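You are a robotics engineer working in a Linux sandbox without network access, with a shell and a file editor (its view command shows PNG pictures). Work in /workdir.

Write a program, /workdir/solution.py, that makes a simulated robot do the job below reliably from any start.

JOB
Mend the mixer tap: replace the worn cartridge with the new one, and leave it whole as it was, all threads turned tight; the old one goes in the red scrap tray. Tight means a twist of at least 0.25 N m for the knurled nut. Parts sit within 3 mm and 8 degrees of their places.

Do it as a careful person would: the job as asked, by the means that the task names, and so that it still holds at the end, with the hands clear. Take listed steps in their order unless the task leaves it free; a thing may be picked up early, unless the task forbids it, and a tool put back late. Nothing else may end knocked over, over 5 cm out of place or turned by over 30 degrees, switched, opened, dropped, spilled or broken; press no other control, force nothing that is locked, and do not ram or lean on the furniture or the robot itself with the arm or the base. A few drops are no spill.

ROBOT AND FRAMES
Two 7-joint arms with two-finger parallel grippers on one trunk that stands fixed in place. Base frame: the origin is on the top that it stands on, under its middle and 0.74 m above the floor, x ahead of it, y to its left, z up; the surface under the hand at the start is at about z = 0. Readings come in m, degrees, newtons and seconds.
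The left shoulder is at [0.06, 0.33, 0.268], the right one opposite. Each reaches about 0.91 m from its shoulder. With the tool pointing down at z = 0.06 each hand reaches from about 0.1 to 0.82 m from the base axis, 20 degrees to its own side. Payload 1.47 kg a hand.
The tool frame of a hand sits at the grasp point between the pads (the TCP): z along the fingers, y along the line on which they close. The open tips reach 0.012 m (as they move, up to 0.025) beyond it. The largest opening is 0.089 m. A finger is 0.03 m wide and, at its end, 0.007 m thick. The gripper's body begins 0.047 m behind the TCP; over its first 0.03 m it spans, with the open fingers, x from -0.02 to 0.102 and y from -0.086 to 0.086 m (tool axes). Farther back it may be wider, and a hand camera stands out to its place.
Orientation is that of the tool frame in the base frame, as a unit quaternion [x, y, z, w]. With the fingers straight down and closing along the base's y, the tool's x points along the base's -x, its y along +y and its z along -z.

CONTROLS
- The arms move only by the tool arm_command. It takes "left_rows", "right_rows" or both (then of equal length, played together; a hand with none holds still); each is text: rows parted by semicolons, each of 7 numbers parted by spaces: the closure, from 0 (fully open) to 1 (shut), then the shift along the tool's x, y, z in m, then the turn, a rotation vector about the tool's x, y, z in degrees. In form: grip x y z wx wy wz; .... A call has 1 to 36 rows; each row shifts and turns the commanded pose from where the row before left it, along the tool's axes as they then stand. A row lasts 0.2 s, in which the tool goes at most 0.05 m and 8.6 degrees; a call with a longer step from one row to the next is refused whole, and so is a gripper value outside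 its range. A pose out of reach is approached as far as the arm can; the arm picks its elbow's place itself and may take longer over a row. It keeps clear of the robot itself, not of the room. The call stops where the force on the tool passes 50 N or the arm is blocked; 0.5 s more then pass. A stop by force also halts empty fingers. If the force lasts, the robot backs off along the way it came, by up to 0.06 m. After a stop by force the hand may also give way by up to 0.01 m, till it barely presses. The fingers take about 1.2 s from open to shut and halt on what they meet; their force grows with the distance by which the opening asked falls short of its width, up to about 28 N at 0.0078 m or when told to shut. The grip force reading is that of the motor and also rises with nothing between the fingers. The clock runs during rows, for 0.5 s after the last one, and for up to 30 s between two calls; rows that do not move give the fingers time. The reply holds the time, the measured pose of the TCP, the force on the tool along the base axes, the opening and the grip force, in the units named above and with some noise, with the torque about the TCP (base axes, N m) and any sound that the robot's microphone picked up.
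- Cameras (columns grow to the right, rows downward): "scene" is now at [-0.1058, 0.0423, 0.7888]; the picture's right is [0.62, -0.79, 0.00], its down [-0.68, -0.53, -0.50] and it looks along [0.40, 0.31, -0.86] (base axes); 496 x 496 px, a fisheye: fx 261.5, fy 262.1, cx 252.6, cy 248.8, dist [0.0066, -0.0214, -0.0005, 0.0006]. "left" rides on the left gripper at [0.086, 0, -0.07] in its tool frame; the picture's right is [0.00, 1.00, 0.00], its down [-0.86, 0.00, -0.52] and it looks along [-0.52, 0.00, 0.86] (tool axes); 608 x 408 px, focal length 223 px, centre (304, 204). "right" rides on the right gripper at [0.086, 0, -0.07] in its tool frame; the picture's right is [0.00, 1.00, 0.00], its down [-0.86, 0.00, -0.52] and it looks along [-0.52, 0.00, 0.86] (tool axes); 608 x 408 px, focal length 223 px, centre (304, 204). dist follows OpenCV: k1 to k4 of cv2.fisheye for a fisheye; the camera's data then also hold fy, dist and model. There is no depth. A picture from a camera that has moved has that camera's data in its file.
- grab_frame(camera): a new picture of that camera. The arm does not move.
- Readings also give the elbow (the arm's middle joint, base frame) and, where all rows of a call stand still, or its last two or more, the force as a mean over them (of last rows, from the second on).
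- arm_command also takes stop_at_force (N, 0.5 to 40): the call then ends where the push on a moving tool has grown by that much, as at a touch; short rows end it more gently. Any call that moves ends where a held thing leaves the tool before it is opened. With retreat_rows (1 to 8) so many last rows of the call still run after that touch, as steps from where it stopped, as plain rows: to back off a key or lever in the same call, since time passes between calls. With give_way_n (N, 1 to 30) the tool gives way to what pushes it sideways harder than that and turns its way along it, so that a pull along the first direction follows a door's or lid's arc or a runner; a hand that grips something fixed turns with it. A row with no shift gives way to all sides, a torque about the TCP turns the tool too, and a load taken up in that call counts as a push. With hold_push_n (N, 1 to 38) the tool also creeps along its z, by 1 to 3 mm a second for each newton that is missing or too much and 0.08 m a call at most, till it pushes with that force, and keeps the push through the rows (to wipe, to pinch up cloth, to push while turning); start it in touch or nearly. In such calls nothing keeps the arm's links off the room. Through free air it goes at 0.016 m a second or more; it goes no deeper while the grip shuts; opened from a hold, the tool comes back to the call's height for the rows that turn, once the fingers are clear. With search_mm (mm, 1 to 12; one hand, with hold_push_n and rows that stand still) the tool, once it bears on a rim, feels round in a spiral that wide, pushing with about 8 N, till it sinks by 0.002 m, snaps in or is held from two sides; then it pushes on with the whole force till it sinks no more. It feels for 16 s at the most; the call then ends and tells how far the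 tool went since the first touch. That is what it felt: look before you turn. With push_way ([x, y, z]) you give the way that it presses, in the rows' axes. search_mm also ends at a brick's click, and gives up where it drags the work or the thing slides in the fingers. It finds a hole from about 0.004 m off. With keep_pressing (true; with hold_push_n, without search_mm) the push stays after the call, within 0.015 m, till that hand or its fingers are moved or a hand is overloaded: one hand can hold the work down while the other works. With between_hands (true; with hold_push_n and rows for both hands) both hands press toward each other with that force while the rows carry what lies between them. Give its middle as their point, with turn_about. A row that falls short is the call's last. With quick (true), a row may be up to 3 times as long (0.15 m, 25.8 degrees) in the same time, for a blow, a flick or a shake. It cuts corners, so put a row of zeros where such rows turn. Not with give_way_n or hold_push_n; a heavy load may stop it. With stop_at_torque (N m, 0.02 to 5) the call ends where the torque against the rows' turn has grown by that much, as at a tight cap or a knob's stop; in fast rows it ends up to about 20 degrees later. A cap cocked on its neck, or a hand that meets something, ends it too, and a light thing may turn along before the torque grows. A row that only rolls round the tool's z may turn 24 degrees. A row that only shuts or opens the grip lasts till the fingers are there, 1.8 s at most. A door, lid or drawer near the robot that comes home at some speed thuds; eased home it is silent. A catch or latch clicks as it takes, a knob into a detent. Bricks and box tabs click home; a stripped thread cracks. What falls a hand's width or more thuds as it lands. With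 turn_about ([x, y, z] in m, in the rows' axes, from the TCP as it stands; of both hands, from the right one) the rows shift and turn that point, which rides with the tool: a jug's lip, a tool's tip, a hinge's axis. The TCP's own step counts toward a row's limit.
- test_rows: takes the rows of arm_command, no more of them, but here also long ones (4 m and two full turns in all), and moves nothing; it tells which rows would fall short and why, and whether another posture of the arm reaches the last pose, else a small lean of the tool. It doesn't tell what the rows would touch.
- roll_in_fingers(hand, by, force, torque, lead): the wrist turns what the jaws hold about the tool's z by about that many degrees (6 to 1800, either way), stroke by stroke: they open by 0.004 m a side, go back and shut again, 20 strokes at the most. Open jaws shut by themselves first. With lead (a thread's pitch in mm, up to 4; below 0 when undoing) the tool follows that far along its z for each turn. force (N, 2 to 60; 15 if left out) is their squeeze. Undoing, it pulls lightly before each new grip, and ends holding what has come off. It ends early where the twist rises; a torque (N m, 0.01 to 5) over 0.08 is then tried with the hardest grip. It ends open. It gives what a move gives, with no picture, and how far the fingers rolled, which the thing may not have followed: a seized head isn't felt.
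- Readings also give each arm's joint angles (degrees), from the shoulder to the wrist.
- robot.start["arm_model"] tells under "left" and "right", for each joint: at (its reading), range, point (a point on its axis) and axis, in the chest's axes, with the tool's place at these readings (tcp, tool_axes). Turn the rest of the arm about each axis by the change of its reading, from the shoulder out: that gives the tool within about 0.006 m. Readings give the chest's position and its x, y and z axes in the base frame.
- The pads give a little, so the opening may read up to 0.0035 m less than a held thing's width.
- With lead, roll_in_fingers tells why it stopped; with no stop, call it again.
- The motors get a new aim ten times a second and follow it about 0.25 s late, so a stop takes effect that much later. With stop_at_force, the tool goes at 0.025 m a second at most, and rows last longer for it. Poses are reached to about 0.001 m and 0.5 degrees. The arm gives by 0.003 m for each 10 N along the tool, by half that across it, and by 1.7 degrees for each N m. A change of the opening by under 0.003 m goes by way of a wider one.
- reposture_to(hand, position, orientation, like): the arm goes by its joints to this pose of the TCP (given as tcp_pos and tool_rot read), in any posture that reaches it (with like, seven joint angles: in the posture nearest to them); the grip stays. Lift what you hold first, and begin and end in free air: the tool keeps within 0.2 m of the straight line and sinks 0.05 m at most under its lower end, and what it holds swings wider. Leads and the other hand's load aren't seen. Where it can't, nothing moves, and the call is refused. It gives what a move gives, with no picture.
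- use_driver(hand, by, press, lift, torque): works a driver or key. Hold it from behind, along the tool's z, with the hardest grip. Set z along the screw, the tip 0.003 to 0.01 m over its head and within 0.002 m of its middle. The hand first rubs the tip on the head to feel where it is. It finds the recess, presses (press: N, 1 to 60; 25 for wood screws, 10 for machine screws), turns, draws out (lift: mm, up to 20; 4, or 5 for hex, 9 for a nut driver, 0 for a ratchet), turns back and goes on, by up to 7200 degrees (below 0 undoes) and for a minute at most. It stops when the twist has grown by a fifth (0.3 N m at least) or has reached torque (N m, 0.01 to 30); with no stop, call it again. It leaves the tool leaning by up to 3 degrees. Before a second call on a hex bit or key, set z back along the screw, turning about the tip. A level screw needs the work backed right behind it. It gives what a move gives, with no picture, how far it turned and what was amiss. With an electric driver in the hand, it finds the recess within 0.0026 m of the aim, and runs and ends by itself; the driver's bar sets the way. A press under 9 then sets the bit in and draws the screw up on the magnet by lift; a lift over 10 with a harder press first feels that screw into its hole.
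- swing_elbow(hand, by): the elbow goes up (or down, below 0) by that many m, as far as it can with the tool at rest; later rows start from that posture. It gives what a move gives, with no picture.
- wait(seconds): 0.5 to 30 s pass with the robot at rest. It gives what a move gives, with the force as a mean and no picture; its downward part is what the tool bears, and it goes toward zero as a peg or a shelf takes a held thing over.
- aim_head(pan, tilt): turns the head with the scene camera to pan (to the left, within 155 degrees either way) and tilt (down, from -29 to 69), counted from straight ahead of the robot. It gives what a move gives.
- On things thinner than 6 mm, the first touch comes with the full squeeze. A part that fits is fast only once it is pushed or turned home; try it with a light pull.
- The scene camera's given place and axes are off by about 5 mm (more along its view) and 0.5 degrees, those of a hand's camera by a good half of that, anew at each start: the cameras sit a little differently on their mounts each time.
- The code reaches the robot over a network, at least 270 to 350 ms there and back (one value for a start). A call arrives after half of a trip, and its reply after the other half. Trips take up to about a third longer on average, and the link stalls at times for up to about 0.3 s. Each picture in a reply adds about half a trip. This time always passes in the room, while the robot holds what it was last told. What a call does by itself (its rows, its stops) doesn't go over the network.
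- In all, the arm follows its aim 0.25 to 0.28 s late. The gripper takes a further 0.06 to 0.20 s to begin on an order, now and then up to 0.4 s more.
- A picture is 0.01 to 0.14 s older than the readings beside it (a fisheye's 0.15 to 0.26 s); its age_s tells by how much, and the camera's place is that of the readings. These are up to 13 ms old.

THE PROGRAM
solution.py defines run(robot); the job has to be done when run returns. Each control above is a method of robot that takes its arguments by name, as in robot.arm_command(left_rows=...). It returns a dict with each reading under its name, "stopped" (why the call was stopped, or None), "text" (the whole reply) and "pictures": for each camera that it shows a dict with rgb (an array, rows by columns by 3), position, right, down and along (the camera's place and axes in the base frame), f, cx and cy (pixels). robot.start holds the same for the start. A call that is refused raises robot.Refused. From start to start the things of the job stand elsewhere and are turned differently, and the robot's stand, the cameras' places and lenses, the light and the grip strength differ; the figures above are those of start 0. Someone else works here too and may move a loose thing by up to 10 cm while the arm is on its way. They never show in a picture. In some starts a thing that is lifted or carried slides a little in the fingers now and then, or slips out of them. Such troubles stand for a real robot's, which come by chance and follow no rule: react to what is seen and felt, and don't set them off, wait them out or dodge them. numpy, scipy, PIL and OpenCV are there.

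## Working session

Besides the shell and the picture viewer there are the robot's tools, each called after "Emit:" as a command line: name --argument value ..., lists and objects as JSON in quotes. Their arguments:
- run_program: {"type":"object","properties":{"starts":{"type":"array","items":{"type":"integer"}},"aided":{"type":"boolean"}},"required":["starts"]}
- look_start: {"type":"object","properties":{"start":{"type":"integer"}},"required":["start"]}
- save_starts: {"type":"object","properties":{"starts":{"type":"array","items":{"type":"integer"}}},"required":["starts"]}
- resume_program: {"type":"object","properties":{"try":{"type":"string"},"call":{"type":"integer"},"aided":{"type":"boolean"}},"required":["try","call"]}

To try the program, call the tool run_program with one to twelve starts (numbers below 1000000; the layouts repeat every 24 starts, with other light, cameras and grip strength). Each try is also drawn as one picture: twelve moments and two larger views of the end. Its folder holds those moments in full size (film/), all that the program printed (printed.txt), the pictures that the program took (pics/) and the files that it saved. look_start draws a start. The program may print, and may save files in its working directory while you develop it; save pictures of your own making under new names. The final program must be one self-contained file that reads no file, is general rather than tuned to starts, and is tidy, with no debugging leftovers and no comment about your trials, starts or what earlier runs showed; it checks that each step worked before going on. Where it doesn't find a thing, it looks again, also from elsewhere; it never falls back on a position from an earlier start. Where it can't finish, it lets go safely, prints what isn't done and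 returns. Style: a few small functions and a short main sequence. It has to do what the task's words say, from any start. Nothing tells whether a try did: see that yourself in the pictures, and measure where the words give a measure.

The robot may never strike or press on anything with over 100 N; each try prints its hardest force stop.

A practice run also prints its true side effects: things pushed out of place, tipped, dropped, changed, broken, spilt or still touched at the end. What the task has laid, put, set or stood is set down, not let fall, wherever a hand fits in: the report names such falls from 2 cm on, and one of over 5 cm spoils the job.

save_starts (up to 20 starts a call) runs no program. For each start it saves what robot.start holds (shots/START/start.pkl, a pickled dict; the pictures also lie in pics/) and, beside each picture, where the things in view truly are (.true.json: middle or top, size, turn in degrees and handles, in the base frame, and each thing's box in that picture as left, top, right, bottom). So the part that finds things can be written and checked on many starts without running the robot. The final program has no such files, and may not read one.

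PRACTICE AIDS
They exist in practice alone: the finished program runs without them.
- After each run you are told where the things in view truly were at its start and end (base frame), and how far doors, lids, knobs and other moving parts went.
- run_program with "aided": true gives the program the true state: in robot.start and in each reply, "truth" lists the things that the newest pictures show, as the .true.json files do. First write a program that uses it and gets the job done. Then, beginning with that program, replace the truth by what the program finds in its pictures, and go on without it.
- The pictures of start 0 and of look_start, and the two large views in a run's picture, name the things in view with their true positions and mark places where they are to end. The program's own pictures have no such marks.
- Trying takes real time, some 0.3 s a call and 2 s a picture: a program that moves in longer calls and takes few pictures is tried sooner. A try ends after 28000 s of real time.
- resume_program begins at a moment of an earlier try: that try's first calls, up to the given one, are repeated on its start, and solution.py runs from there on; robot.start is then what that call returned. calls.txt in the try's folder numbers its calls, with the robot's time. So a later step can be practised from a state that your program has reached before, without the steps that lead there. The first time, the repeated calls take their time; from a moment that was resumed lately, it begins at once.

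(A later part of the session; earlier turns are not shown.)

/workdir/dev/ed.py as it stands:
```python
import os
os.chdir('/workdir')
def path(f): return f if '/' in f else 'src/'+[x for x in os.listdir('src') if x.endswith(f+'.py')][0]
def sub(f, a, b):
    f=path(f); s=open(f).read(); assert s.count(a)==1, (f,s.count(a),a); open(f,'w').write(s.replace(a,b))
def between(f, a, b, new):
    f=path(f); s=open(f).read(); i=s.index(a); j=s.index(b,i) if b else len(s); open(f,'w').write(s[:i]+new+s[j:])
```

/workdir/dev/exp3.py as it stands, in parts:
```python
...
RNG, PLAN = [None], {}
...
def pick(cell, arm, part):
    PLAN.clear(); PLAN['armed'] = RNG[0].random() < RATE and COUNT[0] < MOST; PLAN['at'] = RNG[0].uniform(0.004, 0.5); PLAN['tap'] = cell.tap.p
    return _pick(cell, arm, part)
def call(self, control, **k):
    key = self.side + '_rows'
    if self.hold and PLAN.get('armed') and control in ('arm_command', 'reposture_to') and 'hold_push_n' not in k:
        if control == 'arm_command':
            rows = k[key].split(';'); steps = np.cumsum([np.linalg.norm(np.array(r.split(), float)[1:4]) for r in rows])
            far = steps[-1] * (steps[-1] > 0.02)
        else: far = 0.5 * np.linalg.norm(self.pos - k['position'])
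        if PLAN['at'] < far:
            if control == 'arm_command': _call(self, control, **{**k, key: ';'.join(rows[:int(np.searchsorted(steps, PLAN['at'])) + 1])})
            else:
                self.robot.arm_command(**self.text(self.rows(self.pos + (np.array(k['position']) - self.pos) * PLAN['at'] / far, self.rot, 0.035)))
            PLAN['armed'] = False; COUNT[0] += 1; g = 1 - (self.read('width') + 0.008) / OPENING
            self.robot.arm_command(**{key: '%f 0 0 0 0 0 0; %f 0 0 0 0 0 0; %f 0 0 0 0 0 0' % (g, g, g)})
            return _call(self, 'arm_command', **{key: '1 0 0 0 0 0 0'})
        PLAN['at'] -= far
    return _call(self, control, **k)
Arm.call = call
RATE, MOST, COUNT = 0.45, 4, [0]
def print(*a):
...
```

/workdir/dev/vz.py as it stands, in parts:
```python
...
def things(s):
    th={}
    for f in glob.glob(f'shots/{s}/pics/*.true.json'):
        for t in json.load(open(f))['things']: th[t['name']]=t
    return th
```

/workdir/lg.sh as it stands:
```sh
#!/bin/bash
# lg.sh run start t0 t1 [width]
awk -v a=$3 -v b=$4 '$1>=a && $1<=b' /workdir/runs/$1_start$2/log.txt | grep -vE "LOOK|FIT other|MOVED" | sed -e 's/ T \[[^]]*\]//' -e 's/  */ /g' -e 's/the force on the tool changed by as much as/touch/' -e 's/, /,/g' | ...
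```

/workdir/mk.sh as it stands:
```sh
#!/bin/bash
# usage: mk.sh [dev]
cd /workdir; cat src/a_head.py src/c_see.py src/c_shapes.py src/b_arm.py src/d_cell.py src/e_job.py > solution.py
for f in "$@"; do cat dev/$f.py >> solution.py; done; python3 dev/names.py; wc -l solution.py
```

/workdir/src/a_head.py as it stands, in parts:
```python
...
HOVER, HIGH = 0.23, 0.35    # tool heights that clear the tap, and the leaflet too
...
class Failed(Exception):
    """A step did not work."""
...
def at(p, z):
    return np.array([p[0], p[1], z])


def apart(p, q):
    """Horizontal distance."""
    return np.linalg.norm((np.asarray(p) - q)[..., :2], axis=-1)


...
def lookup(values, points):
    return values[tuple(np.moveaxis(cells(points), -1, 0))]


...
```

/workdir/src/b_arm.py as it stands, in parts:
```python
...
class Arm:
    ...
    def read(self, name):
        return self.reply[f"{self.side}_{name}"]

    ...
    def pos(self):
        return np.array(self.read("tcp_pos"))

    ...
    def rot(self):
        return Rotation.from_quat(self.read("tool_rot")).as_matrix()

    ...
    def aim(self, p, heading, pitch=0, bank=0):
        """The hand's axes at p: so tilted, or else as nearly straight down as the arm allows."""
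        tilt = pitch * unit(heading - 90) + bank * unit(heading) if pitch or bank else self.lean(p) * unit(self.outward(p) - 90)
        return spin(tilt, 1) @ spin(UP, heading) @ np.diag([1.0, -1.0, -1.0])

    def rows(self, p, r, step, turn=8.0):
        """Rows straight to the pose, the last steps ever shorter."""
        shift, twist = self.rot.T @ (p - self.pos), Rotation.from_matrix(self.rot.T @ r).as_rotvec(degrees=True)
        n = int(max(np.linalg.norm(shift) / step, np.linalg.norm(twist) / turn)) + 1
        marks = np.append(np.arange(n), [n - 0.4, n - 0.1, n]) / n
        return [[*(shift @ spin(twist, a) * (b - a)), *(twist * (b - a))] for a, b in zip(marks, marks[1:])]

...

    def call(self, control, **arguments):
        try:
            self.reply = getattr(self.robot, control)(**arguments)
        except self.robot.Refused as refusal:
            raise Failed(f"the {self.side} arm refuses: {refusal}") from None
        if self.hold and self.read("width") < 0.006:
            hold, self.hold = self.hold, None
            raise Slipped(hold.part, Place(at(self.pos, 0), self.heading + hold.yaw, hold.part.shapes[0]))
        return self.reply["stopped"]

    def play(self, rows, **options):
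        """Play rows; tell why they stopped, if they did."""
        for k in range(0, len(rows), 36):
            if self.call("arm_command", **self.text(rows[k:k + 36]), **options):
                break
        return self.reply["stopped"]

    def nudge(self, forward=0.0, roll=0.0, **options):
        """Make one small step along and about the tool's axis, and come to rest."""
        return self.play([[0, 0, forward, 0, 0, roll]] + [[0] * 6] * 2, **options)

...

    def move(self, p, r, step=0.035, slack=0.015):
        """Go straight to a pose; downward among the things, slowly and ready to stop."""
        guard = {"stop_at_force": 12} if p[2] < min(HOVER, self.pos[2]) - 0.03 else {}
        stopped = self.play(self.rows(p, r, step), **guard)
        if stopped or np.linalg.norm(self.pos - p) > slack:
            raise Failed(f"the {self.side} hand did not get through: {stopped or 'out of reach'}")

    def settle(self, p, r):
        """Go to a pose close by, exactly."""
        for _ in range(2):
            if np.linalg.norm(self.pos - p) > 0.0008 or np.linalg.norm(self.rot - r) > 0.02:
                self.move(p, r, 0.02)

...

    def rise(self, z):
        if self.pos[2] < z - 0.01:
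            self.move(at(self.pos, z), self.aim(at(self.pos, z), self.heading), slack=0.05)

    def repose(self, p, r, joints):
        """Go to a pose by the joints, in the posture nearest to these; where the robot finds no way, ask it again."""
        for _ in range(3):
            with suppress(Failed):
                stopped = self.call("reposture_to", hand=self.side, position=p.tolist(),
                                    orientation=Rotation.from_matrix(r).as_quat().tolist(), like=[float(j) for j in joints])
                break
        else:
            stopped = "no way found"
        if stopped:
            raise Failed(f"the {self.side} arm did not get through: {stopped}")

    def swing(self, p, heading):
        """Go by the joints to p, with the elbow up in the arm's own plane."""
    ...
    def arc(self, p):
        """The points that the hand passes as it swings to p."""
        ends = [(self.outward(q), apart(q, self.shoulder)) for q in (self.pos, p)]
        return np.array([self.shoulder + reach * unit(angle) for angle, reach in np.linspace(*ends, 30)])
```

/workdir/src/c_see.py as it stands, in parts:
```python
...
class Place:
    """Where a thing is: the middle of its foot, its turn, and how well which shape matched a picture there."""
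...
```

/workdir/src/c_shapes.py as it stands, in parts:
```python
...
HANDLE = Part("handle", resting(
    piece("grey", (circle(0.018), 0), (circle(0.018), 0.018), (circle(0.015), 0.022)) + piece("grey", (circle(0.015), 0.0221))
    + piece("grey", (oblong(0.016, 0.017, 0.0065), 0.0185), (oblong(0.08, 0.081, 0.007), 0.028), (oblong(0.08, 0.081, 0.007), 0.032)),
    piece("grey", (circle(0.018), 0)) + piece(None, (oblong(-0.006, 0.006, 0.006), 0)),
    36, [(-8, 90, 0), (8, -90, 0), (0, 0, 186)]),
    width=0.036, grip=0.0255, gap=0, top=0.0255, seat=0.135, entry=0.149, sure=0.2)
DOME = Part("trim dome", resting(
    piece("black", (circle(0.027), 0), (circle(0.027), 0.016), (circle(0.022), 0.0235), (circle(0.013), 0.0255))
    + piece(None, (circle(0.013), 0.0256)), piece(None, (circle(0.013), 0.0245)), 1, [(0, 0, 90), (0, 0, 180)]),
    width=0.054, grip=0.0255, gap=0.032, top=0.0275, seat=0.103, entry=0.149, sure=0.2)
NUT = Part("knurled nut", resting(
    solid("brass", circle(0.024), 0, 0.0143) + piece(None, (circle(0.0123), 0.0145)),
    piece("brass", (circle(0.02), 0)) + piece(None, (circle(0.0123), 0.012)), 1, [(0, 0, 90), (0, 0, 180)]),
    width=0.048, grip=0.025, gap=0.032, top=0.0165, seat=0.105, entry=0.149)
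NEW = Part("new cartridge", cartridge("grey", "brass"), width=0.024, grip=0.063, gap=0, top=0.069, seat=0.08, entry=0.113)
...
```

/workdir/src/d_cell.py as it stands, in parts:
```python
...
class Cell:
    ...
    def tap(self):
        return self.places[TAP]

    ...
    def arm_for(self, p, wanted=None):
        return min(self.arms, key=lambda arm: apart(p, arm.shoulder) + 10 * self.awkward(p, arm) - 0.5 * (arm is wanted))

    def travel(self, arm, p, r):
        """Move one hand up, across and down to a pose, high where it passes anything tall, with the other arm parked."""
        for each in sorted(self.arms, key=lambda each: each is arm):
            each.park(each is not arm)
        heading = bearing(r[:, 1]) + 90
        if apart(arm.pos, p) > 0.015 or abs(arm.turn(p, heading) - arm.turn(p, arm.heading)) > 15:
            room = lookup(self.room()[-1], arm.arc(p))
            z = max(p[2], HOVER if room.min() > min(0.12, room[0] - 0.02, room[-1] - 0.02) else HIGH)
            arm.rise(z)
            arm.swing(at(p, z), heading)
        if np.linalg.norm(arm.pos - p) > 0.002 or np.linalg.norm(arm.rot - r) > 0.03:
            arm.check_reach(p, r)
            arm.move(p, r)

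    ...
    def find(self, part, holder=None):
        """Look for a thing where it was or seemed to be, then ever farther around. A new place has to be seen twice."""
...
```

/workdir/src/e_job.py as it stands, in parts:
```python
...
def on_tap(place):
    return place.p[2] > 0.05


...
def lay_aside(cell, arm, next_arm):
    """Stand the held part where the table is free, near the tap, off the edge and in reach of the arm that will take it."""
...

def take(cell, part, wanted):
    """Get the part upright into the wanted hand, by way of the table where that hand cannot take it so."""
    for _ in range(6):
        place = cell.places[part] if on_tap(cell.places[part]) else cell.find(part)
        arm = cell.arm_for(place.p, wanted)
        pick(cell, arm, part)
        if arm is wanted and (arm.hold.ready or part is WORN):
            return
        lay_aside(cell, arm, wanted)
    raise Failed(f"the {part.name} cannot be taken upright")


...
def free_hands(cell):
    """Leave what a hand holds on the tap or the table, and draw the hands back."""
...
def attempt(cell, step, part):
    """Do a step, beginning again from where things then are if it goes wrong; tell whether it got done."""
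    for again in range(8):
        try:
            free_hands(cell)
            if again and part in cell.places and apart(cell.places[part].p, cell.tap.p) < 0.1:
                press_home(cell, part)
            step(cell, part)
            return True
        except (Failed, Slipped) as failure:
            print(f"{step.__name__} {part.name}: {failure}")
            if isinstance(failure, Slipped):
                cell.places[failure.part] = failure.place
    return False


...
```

View /workdir/v/m.png

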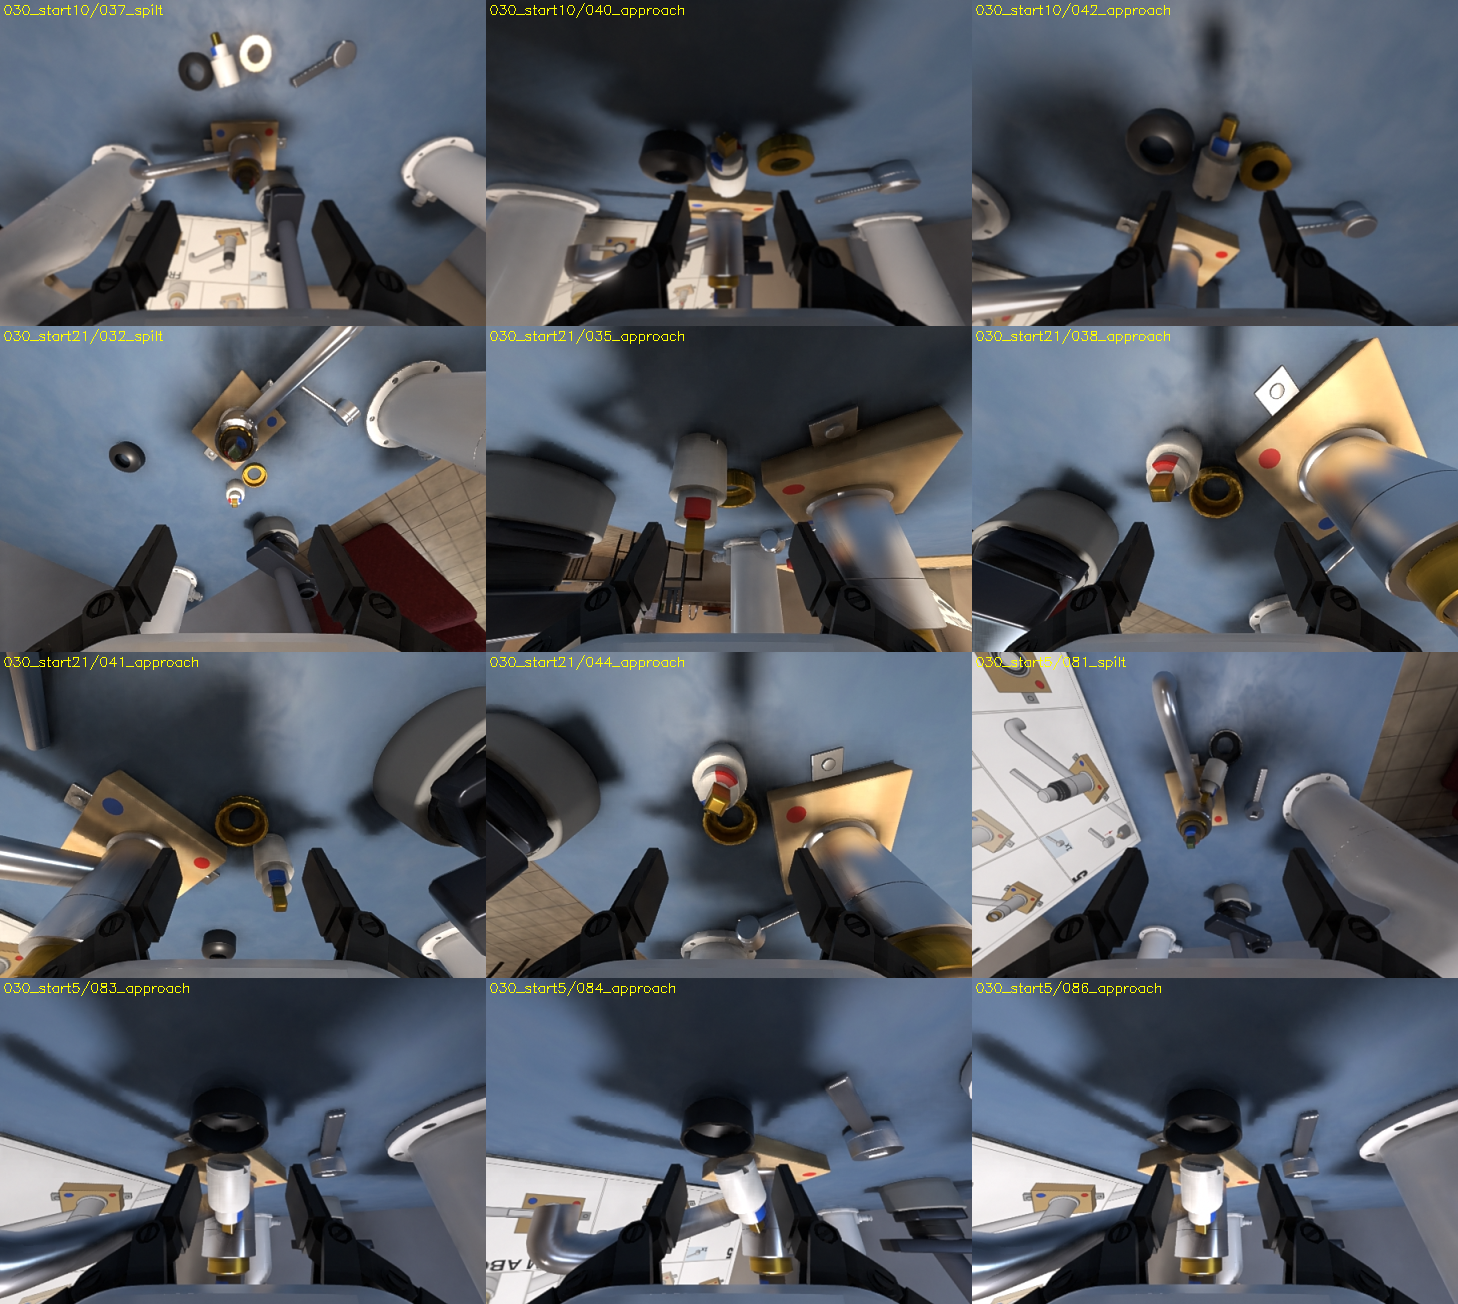

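```bash
cd /workdir && cat > /tmp/e.py <<'E'
exec(open('/workdir/dev/ed.py').read())
between('arm','    def move(self','    def settle','''    def move(self, p, r, step=0.035, slack=0.015):
        """Go straight to a pose; among the things, unless going up, slowly and ready to stop."""
        if p[2] < min(HOVER - 0.03, self.pos[2] + 0.02):
            stopped = self.play(self.rows(p, r, step, 3), stop_at_force=12)
        else:
            stopped = self.play(self.rows(p, r, step))
        if stopped or np.linalg.norm(self.pos - p) > slack:
            raise Failed(f"the {self.side} hand did not get through: {stopped or 'out of reach'}")

''')
between('arm','    def rise(self','    def repose','''    def rise(self, z):
        """Go straight up; a tilted hand straightens only above the things."""
        if self.pos[2] < HOVER - 0.05 and self.rot[2, 2] > -0.95:
            self.move(at(self.pos, HOVER - 0.03), self.rot, slack=0.1)
        if self.pos[2] < z - 0.01:
            self.move(at(self.pos, z), self.aim(at(self.pos, z), self.heading), slack=0.05)

''')
sub('arm','''    def call(self, control, **arguments):
        try:''','''    def call(self, control, **arguments):
        start = self.pos
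        try:''')
sub('arm','Place(at(self.pos, 0), self.heading','Place(at(start + self.pos, 0) / 2, self.heading')
between('cell','''        if apart(arm.pos, p) > 0.015 or''','''        if np.linalg.norm(arm.pos - p) > 0.002''','''        if apart(arm.pos, p) > 0.015 or np.linalg.norm(arm.rot - r) > 0.3:
            room = lookup(self.room()[-1], arm.arc(p))
            top = at(p, max(p[2], HOVER if room.min() > min(0.12, room[0] - 0.02, room[-1] - 0.02) else HIGH))
            arm.rise(top[2])
            arm.swing(top, heading)
            if np.linalg.norm(arm.rot - r) > 0.3:
                arm.move(at(p, max(p[2], HOVER)), r, slack=0.06)
''')
sub('job','''if again and part in cell.places and apart(cell.places[part].p, cell.tap.p) < 0.1:''','''if again and part in cell.places and not cell.places[part].score:''')
sub('job','''        arm = cell.arm_for(place.p, wanted)
        pick(cell, arm, part)
''','''        if cell.tried and not on_tap(place):
            make_room(cell, place)
        arm = cell.arm_for(place.p, wanted)
        pick(cell, arm, part)
''')
sub('job','''def take(cell, part, wanted):''','''def make_room(cell, place):
    """Lay a part that crowds this place elsewhere."""
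    for other in HANDLE, DOME, NUT, NEW:
        if not on_tap(cell.places[other]) and 0 < apart(cell.places[other].p, place.p) < 0.08:
            with suppress(Failed):
                arm = cell.arm_for(cell.find(other).p, cell.fitter)
                pick(cell, arm, other)
                lay_aside(cell, arm, cell.fitter)
            free_hands(cell)


def take(cell, part, wanted):''')
f='dev/exp3.py'
sub(f,"PLAN['at'] = RNG[0].uniform(0.004, 0.5)","PLAN['at'] = RNG[0].uniform(0.004, 0.5) if not NEAR else RNG[0].uniform(0.004, 0.09 if on_tap(cell.places[part]) else 0.05)")
sub(f,"'hold_push_n' not in k:","'hold_push_n' not in k and (not NEAR or apart(self.pos, PLAN['tap']) < 0.01):")
sub(f,"            PLAN['armed'] = False;","""            if NEAR:
                PLAN['armed'] = False; self.nudge()
                if self.pos[2] - self.hold.part.grip > self.hold.part.entry + 0.004: self.play([[*RNG[0].uniform(-0.003, 0.003, 2), -0.004, *RNG[0].uniform(-5, 5, 3)]] * 3)
            PLAN['armed'] = False;""")
sub(f,"RATE, MOST, COUNT = 0.45, 4, [0]","RATE, MOST, COUNT, NEAR = 0.6, 6, [0], True")
E
python3 /tmp/e.py; ./mk.sh hook exp3
```

```text
unused: ['b_survey_search']
1180 solution.py
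```

Emit:
run_program --starts '[9,16,5,10,21,20,13,23]' --aided true

```text
start 9: the program ran to its end; ended at 872 s after 438 calls; force stops 0; side effects: none; picture: runs/031_start9/film.png
truly, at the start (base frame, m): new cartridge middle [0.545, 0.216, 0.035], turned 96.0 degrees; tap handle middle [0.548, 0.065, 0.15], turned 180.0 degrees; trim dome middle [0.58, 0.065, 0.117], turned 180.0 degrees; scrap top [0.02, 0.195, 0.004], turned 176.0 degrees
truly, at the end (base frame, m): tap handle middle [0.548, 0.065, 0.15], turned 180.0 degrees; trim dome middle [0.58, 0.065, 0.117], turned 166.0 degrees; worn cartridge middle [0.021, 0.206, 0.039], turned 175.0 degrees; scrap top [0.02, 0.195, 0.004], turned 176.0 degrees
['tap err [ 0.1 -0.5] -0.1', '150:remove trim dome!', '197:remove trim dome!', '352:remove knurled nut!', '391:out of reach', '393:remove knurled nut!', '871:The tap is mended.'] cpu 54 t 871

start 16: the program ran to its end; ended at 1454 s after 647 calls; force stops 0; side effects: none; picture: runs/031_start16/film.png
truly, at the start (base frame, m): new cartridge middle [0.255, -0.325, 0.035], turned -174.0 degrees; tap handle middle [0.165, -0.148, 0.15], turned 90.0 degrees; trim dome middle [0.165, -0.18, 0.117], turned 90.0 degrees; scrap top [0.295, 0.38, 0.004], turned 86.0 degrees
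truly, at the end (base frame, m): tap handle middle [0.164, -0.148, 0.15], turned 91.0 degrees; trim dome middle [0.165, -0.18, 0.117], turned -25.0 degrees; worn cartridge middle [0.297, 0.381, 0.039], turned -2.0 degrees; scrap top [0.295, 0.38, 0.004], turned 86.0 degrees
['tap err [-0.1 -1. ] 0.1', '179:remove trim dome!', '222:out of reach', '224:remove trim dome!', '264:remove trim dome!', '296:the fingers did not get the trim dome', '335:out of reach', '467:out of reach', '468:remove knurled nut!', '770:the scrap tray is nowhere to be seen', '858:scrap worn !', '1453:The tap is mended.'] cpu 142 t 1453

start 5: the program ran to its end; ended at 1924 s after 876 calls; force stops 0; side effects: none; picture: runs/031_start5/film.png
truly, at the start (base frame, m): new cartridge middle [0.199, 0.001, 0.035], turned -94.0 degrees; tap handle middle [0.274, -0.224, 0.15], turned -45.0 degrees; trim dome middle [0.251, -0.202, 0.117], turned -45.0 degrees; scrap top [0.555, -0.69, 0.004], turned -49.0 degrees; leaflet middle [0.508, -0.122, 0.133], turned -47.0 degrees
truly, at the end (base frame, m): new cartridge middle [0.251, -0.201, 0.114], turned -46.0 degrees; tap handle middle [0.274, -0.224, 0.15], turned -46.0 degrees; trim dome middle [0.251, -0.202, 0.117], turned -123.0 degrees; worn cartridge middle [0.546, -0.702, 0.021], turned -36.0 degrees; scrap top [0.553, -0.692, 0.004], turned -50.0 degrees
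['tap err [-0.3  0.6] 0.1', '133:remove handle!', '188:remove trim dome!', '345:remove knurled nut!', '427:scrap worn !', '529:scrap worn !', '655:the new cartridge is not where it was', '780:fit new !', '1352:fit handle!', '1426:fit handle!', '1525:the handle is not where it was', '1574:the handle is not where it was', '1769:fit handle!', '1924:The tap is mended.'] cpu 178 t 1924

start 10: the program ran to its end; ended at 1238 s after 519 calls; force stops 0; side effects: mt new is still touched; picture: runs/031_start10/film.png
truly, at the start (base frame, m): new cartridge middle [0.118, -0.082, 0.035], turned 143.0 degrees; tap handle middle [0.115, 0.102, 0.15], turned 90.0 degrees; trim dome middle [0.115, 0.07, 0.117], turned 90.0 degrees
truly, at the end (base frame, m): new cartridge middle [0.265, 0.38, 0.038], turned -2.0 degrees; tap handle middle [0.28, 0.129, 0.017], turned -36.0 degrees; knurled nut middle [0.265, 0.38, 0.036], turned -103.0 degrees; trim dome middle [0.257, 0.026, 0.014], turned 12.0 degrees; worn cartridge middle [0.247, 0.63, 0.039], turned 88.0 degrees; scrap top [0.245, 0.63, 0.004], turned 86.0 degrees; red scrap tray middle [0.245, 0.63, 0.015], turned 86.0 degrees
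['tap err [-0.7 -0.7] 0.1', '112:remove handle!', '158:out of reach', '159:remove trim dome!', '320:remove knurled nut!', '637:fit knurled nut!', '690:the held thing left the tool; the commanded pose is now the ', '737:the left hand cannot get down there', '788:the left hand cannot get down there', '847:the left hand cannot get down there', '896:the left hand cannot get down there', '950:the left hand cannot get down there', '1011:the left hand cannot get down there', '1069:the left hand cannot get down there', '1121:the left hand cannot get down there', '1180:the left hand cannot get down there', '1237:the left hand cannot get down there', 'ABORT'] cpu 68 t 1237

start 21: the program ran to its end; ended at 1167 s after 527 calls; force stops 0; side effects: mt new is still touched; mt nut is still touched; picture: runs/031_start21/film.png
truly, at the start (base frame, m): new cartridge middle [0.154, -0.03, 0.035], turned -133.0 degrees; tap handle middle [0.235, -0.152, 0.15], turned -90.0 degrees; trim dome middle [0.235, -0.12, 0.117], turned -90.0 degrees; leaflet middle [0.589, -0.235, 0.133], turned -106.0 degrees
truly, at the end (base frame, m): new cartridge middle [0.361, -0.202, 0.035], turned 54.0 degrees; tap handle middle [-0.046, -0.262, 0.012], turned 180.0 degrees; knurled nut middle [0.358, -0.206, 0.047], turned -38.0 degrees; trim dome middle [0.342, 0.063, 0.014], turned -138.0 degrees; worn cartridge middle [0.105, -0.679, 0.039], turned -132.0 degrees; leaflet middle [0.589, -0.235, 0.133], turned -106.0 degrees
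['tap err [0.1 0.3] 0.1', '93:remove handle!', '147:remove trim dome!', '356:out of reach', '542:fit new !', '653:fit knurled nut!', '701:out of reach', '703:the held thing left the tool; the commanded pose is now the ', '751:the right hand cannot get down there', '803:the right hand cannot get down there', '859:the right hand cannot get down there', '909:the right hand cannot get down there', '958:the right hand cannot get down there', '1009:the right hand cannot get down there', '1063:the right hand cannot get down there', '1115:the right hand cannot get down there', '1166:the right hand cannot get down there', 'ABORT'] cpu 57 t 1166

start 20: the program ran to its end; ended at 1113 s after 493 calls; force stops 0; side effects: none; picture: runs/031_start20/film.png
truly, at the start (base frame, m): new cartridge middle [0.311, 0.219, 0.035], turned 67.0 degrees; tap handle middle [0.185, -0.002, 0.15], turned -90.0 degrees; trim dome middle [0.185, 0.03, 0.117], turned -90.0 degrees; leaflet middle [0.533, 0.043, 0.133], turned -109.0 degrees
truly, at the end (base frame, m): new cartridge middle [0.311, 0.219, 0.035], turned 67.0 degrees; tap handle middle [0.442, 0.12, 0.014], turned 61.0 degrees; knurled nut middle [0.334, 0.368, 0.008], turned -132.0 degrees; trim dome middle [0.325, 0.087, 0.014], turned -31.0 degrees; worn cartridge middle [0.185, 0.03, 0.115], turned -89.0 degrees; scrap top [0.055, -0.53, 0.004], turned -94.0 degrees; leaflet middle [0.533, 0.043, 0.133], turned -109.0 degrees
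['tap err [ 1.2 -0.3] -0.1', '214:remove handle!', '282:remove trim dome!', '321:out of reach', '322:remove trim dome!', '362:out of reach', '363:remove trim dome!', '405:remove trim dome!', '450:remove trim dome!', '855:the scrap tray is nowhere to be seen', '1112:the scrap tray is nowhere to be seen', 'ABORT'] cpu 194 t 1112

start 13: the program ran to its end; ended at 704 s after 371 calls; force stops 0; side effects: none; picture: runs/031_start13/film.png
truly, at the start (base frame, m): new cartridge middle [0.703, 0.096, 0.035], turned -36.0 degrees; tap handle middle [0.548, 0.065, 0.15], turned 180.0 degrees; trim dome middle [0.58, 0.065, 0.117], turned 180.0 degrees; scrap top [0.02, 0.195, 0.004], turned 176.0 degrees; leaflet middle [0.551, -0.21, 0.133], turned -161.0 degrees
truly, at the end (base frame, m): new cartridge middle [0.574, 0.052, 0.128], turned 148.0 degrees; tap handle middle [0.387, 0.188, 0.017], turned -171.0 degrees; knurled nut middle [0.511, 0.189, 0.008], turned -125.0 degrees; trim dome middle [0.571, -0.025, 0.014], turned -93.0 degrees; worn cartridge middle [0.023, 0.205, 0.039], turned -171.0 degrees; scrap top [0.02, 0.195, 0.004], turned 176.0 degrees
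['tap err [0.8 0.4] 0.4', '152:remove trim dome!', '321:out of reach', '470:fit new !', '498:the fingers did not get the new cartridge', '530:the fingers did not get the new cartridge', '562:the fingers did not get the new cartridge', '595:the fingers did not get the new cartridge', '631:the fingers did not get the new cartridge', '661:the fingers did not get the new cartridge', '692:the fingers did not get the new cartridge', '703:fit new cartridge, fit knurled nut, fit trim dome, fit handl'] cpu 49 t 703

start 23: the program ran to its end; ended at 1559 s after 695 calls; force stops 7, the hardest at 50 N; side effects: none; picture: runs/031_start23/film.png
truly, at the start (base frame, m): new cartridge middle [0.148, -0.227, 0.035], turned 86.0 degrees; tap handle middle [0.235, -0.152, 0.15], turned -90.0 degrees; trim dome middle [0.235, -0.12, 0.117], turned -90.0 degrees; scrap top [0.105, -0.68, 0.004], turned -94.0 degrees; leaflet middle [0.57, -0.179, 0.133], turned -80.0 degrees
truly, at the end (base frame, m): new cartridge middle [0.235, -0.12, 0.115], turned -88.0 degrees; tap handle middle [0.406, 0.303, 0.012], turned 66.0 degrees; trim dome middle [0.28, 0.093, 0.014], turned -132.0 degrees; worn cartridge middle [0.105, -0.68, 0.039], turned -128.0 degrees; scrap top [0.105, -0.68, 0.004], turned -94.0 degrees
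['tap err [ 0.1 -0.6] 0.0', '133:remove handle!', '280:the handle is nowhere to be seen', '565:remove knurled nut!', '850:fit knurled nut!', '925:fit knurled nut!', '1181:fit knurled nut!', '1238:fit knurled nut!', '1410:the nut does not come off', '1454:the fingers met something beside the knurled nut', '1490:the knurled nut is not where it was', '1541:the knurled nut is not where it was', '1558:fit knurled nut, fit trim dome, fit handle'] cpu 271 t 1558
```

```bash
cd /workdir && ./lg.sh 031 10 150 162 200;  ./lg.sh 031 16 322 337 200; ./lg.sh 031 13 312 324 200; for s in 20 16; do grep -E "SEARCH scrap|reposture|REFUSED|short" runs/031_start$s/log.txt | awk '$1<30 || ($1>520 && $1<740)' | sed 's/  */ /g' | cut -c1-75 | head -22; done
```

```text
 151.3 play l [0.1141,0.0695,0.1281] h 14.9 lean 0.4 F [-0.58,2.35,1.17] w 0.0535 J [ 80 -33 -1 164 -1 49 94] 
 152.9 play l [0.1136,0.0683,0.1648] h 14.9 lean 0.2 F [0.2,0.9,-0.1] w 0.0535 J [ 79 -38 0 160 -1 57 94] heard: pop 
 154.3 play l [0.1137,0.0686,0.1644] h 15.1 lean 0.2 F [-0.16,0.03,-0.3] w 0.0535 J [ 79 -38 -1 160 -1 57 94] 
 156.1 move l [0.1137,0.0686,0.1644] h 15.1 lean 0.2 F [0.1,-0.13,-0.16] w 0.0616 J [ 79 -38 -1 160 -1 57 94] 
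 158.1 play l [0.1136,0.0694,0.1643] h 14.8 lean 0.3 F [-0.28,1.29,0.38] w 0.0121 J [ 79 -38 -1 160 -1 57 94] 
 158.1 PRINT remove trim dome: the left hand did not get through: out of reach
 159.7 play l [0.1131,0.068,0.1959] h 14.8 lean 0.5 F [0.8,0.4,-0.3] w 0.0 J [ 80 -41 -1 157 -1 63 94] stopped in row 4 (left hand): the held thing left the tool; the commanded p
 159.7 PRINT remove trim dome: the trim dome slipped from the fingers
 161.1 play l [0.1127,0.0687,0.1953] h 14.8 lean 0.4 F [0.01,0.48,0.03] w 0.0157 J [ 80 -41 -1 157 -1 63 94] 
 324.5 play r [0.1646,-0.1818,0.1363] h 112.0 lean 0.1 F [0.0,0.2,0.2] w 0.0889 J [ 54 -63 0 176 0 67 -57] 
 326.0 play r [0.1651,-0.181,0.1364] h 112.0 lean 0.0 F [-0.1,0.4,0.2] w 0.0889 J [ 54 -63 0 176 0 67 -57] 
 328.5 play r [0.164,-0.1814,0.1365] h 111.8 lean 0.1 F [-1.66,-1.93,1.04] w 0.0563 J [ 54 -63 0 176 0 67 -57] 
 329.7 play r [0.1651,-0.181,0.1547] h 111.9 lean 0.2 F [0.3,-0.5,-0.1] w 0.0563 J [ 54 -65 0 174 0 70 -57] 
 331.2 play r [0.1651,-0.181,0.1546] h 111.9 lean 0.2 F [-0.42,-0.15,-0.31] w 0.0563 J [ 54 -65 0 174 0 70 -57] 
 333.1 move r [0.1651,-0.181,0.1546] h 111.9 lean 0.2 F [0.09,-0.01,-0.03] w 0.0639 J [ 54 -65 0 174 0 70 -57] 
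 335.4 play r [0.1652,-0.181,0.1547] h 111.9 lean 0.2 F [-0.04,0.04,0.29] w 0.054 J [ 54 -65 0 174 0 70 -57] 
 335.4 PRINT remove trim dome: the right hand did not get through: out of reach
 312.7 play l [0.5801,0.0655,0.1435] h 15.4 lean 0.3 F [-0.5,0.7,-0.6] w 0.0582 J [27 26 0 96 0 57 42] 
 314.1 play l [0.5815,0.0657,0.1424] h 15.4 lean 0.3 F [0.4,-0.7,0.0] w 0.0589 J [27 26 0 95 0 57 42] 
 315.9 play l [0.5815,0.0658,0.1429] h 15.4 lean 0.2 F [-0.09,-0.32,-0.05] w 0.024 J [26 26 0 95 0 58 42] 
 317.2 play l [0.5813,0.0656,0.1584] h 15.4 lean 0.3 F [0.4,-0.5,-1.1] w 0.024 J [26 25 0 94 0 60 42] 
 318.6 play l [0.5813,0.0656,0.158] h 15.4 lean 0.2 F [0.38,0.15,-0.53] w 0.024 J [26 25 0 94 0 60 42] 
 320.2 move l [0.5813,0.0656,0.1586] h 15.4 lean 0.2 F [0.17,-0.11,0.17] w 0.0318 J [26 25 0 94 0 60 42] 
 321.8 play l [0.5813,0.0655,0.1585] h 15.2 lean 0.3 F [0.21,-0.08,0.0] w 0.012 J [26 25 0 94 0 60 41] 
 321.8 PRINT scrap worn cartridge: the left hand did not get through: out of reach
 3.5 reposture_to l [0.3251, 0.0306, 0.3496] h -48.6 lean 0.3 F [-0.2, 0.1,
 7.1 reposture_to l [0.1396, 0.24, 1.1282] h -48.8 lean 175.1 F [0.3, 0.1, 
 12.3 reposture_to r [0.4546, -0.2622, 0.35] h 9.8 lean 0.2 F [-1.0, -1.1, 
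 15.7 reposture_to r [0.1776, -0.3091, 1.128] h 9.6 lean 175.1 F [-0.3, -0.
 23.2 SEARCH scrap tray score 0.11 shape 0 at [ 0.0139 -0.5359 0. ] err [-4
 23.2 SEARCH scrap tray score 0.21 shape 0 at [ 0.05 -0.5288 0. ] err [-5. 
 23.2 SEARCH scrap tray score 0.13 shape 0 at [ 0.0308 -0.5218 0. ] err [-2
 610.0 reposture_to l [0.3337, 0.3687, 0.2296] h 8.1 lean 0.1 F [-0.4, 0.5,
 633.1 reposture_to l [0.3254, 0.0307, 0.3503] h -48.3 lean 0.1 F [0.8, -0.
 637.2 reposture_to l [0.1396, 0.2404, 1.1282] h -48.5 lean 174.8 F [0.2, -
 640.5 reposture_to r [0.453, -0.2621, 0.349] h 9.8 lean 0.2 F [-0.4, -0.4,
 642.8 reposture_to r [0.3753, -0.478, 0.2299] h -81.4 lean 0.3 F [-0.3, 0.
 642.8 SEARCH scrap tray score 0.27 shape 0 at [ 0.062 -0.5281 0. ] err [7.
 645.8 reposture_to r [0.4125, -0.4295, 0.2305] h -74.3 lean 0.4 F [-0.2, 0
 645.8 SEARCH scrap tray score 0.15 shape 0 at [ 0.0635 -0.5206 0. ] err [8
 651.0 reposture_to r [0.4479, -0.4784, 0.2301] h -84.0 lean 0.3 F [-0.3, 0
 651.0 SEARCH scrap tray score 0.07 shape 0 at [ 0.0638 -0.5294 0. ] err [8
 656.2 reposture_to r [0.4239, -0.3696, 0.2302] h -68.1 lean 0.2 F [-0.2, 0
 656.2 SEARCH scrap tray score 0.07 shape 0 at [ 0.0658 -0.4731 0. ] err [1
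 663.2 reposture_to r [0.4541, -0.2613, 0.3498] h 9.8 lean 0.1 F [-0.1, -0.
 667.2 reposture_to r [0.1773, -0.3101, 1.1275] h 9.9 lean 175.2 F [0.4, -0
 670.7 reposture_to l [0.3252, 0.0295, 0.3501] h -48.5 lean 0.3 F [-0.7, -0
 3.6 reposture_to l [0.3581, 0.0643, 0.3496] h -41.6 lean 0.3 F [-0.6, 0.1,
 7.2 reposture_to l [0.1497, 0.2506, 1.1275] h -41.7 lean 175.0 F [-0.4, -0
 12.5 reposture_to r [0.4068, -0.5293, 0.3504] h -30.0 lean 0.2 F [-0.4, 0.
 16.4 reposture_to r [0.1629, -0.3891, 1.1277] h -30.1 lean 174.9 F [0.0, -
 24.1 SEARCH scrap tray score 0.55 shape 0 at [0.2959 0.3797 0. ] err [ 0.9
 24.1 SEARCH scrap tray score 0.53 shape 0 at [0.2901 0.3773 0. ] err [-4.9
 24.1 SEARCH scrap tray score 0.52 shape 0 at [0.3009 0.3835 0. ] err [5.9 
 532.0 reposture_to r [0.4055, -0.5294, 0.3498] h -30.1 lean 0.1 F [-0.4, -
 536.3 reposture_to r [0.164, -0.3898, 1.1275] h -30.0 lean 174.8 F [-0.9, 
 540.4 reposture_to l [0.3589, 0.0643, 0.3498] h -41.5 lean 0.1 F [0.0, -0.
 542.5 reposture_to l [0.3461, 0.0439, 0.2296] h 8.6 lean 0.3 F [0.6, -0.7,
 542.5 SEARCH scrap tray score 0.17 shape 0 at [0.2903 0.369 0. ] err [ -4.
 549.3 reposture_to l [0.2913, -0.0041, 0.2298] h 0.3 lean 0.3 F [0.1, 0.6,
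 549.3 SEARCH scrap tray score 0.07 shape 0 at [0.2905 0.3605 0. ] err [ -4
 555.3 reposture_to l [0.3467, -0.0342, 0.2302] h 7.5 lean 0.1 F [1.0, -0.3
 555.3 SEARCH scrap tray score 0.03 shape 0 at [0.2863 0.3558 0. ] err [ -8
 562.3 reposture_to l [0.2445, -0.0399, 0.2297] h -7.6 lean 0.1 F [-0.1, 0.
 562.3 SEARCH scrap tray score 0.04 shape 0 at [0.2886 0.3924 0. ] err [-6.
 571.1 reposture_to l [0.359, 0.0646, 0.3501] h -41.5 lean 0.2 F [0.0, -0.3
 575.2 reposture_to l [0.1495, 0.2509, 1.1278] h -41.8 lean 174.9 F [0.2, -
 578.6 reposture_to r [0.4063, -0.5294, 0.3493] h -29.9 lean 0.2 F [-0.1, -
 580.5 reposture_to r [0.232, -0.5258, 0.2297] h -48.6 lean 0.3 F [-0.1, 0.
```

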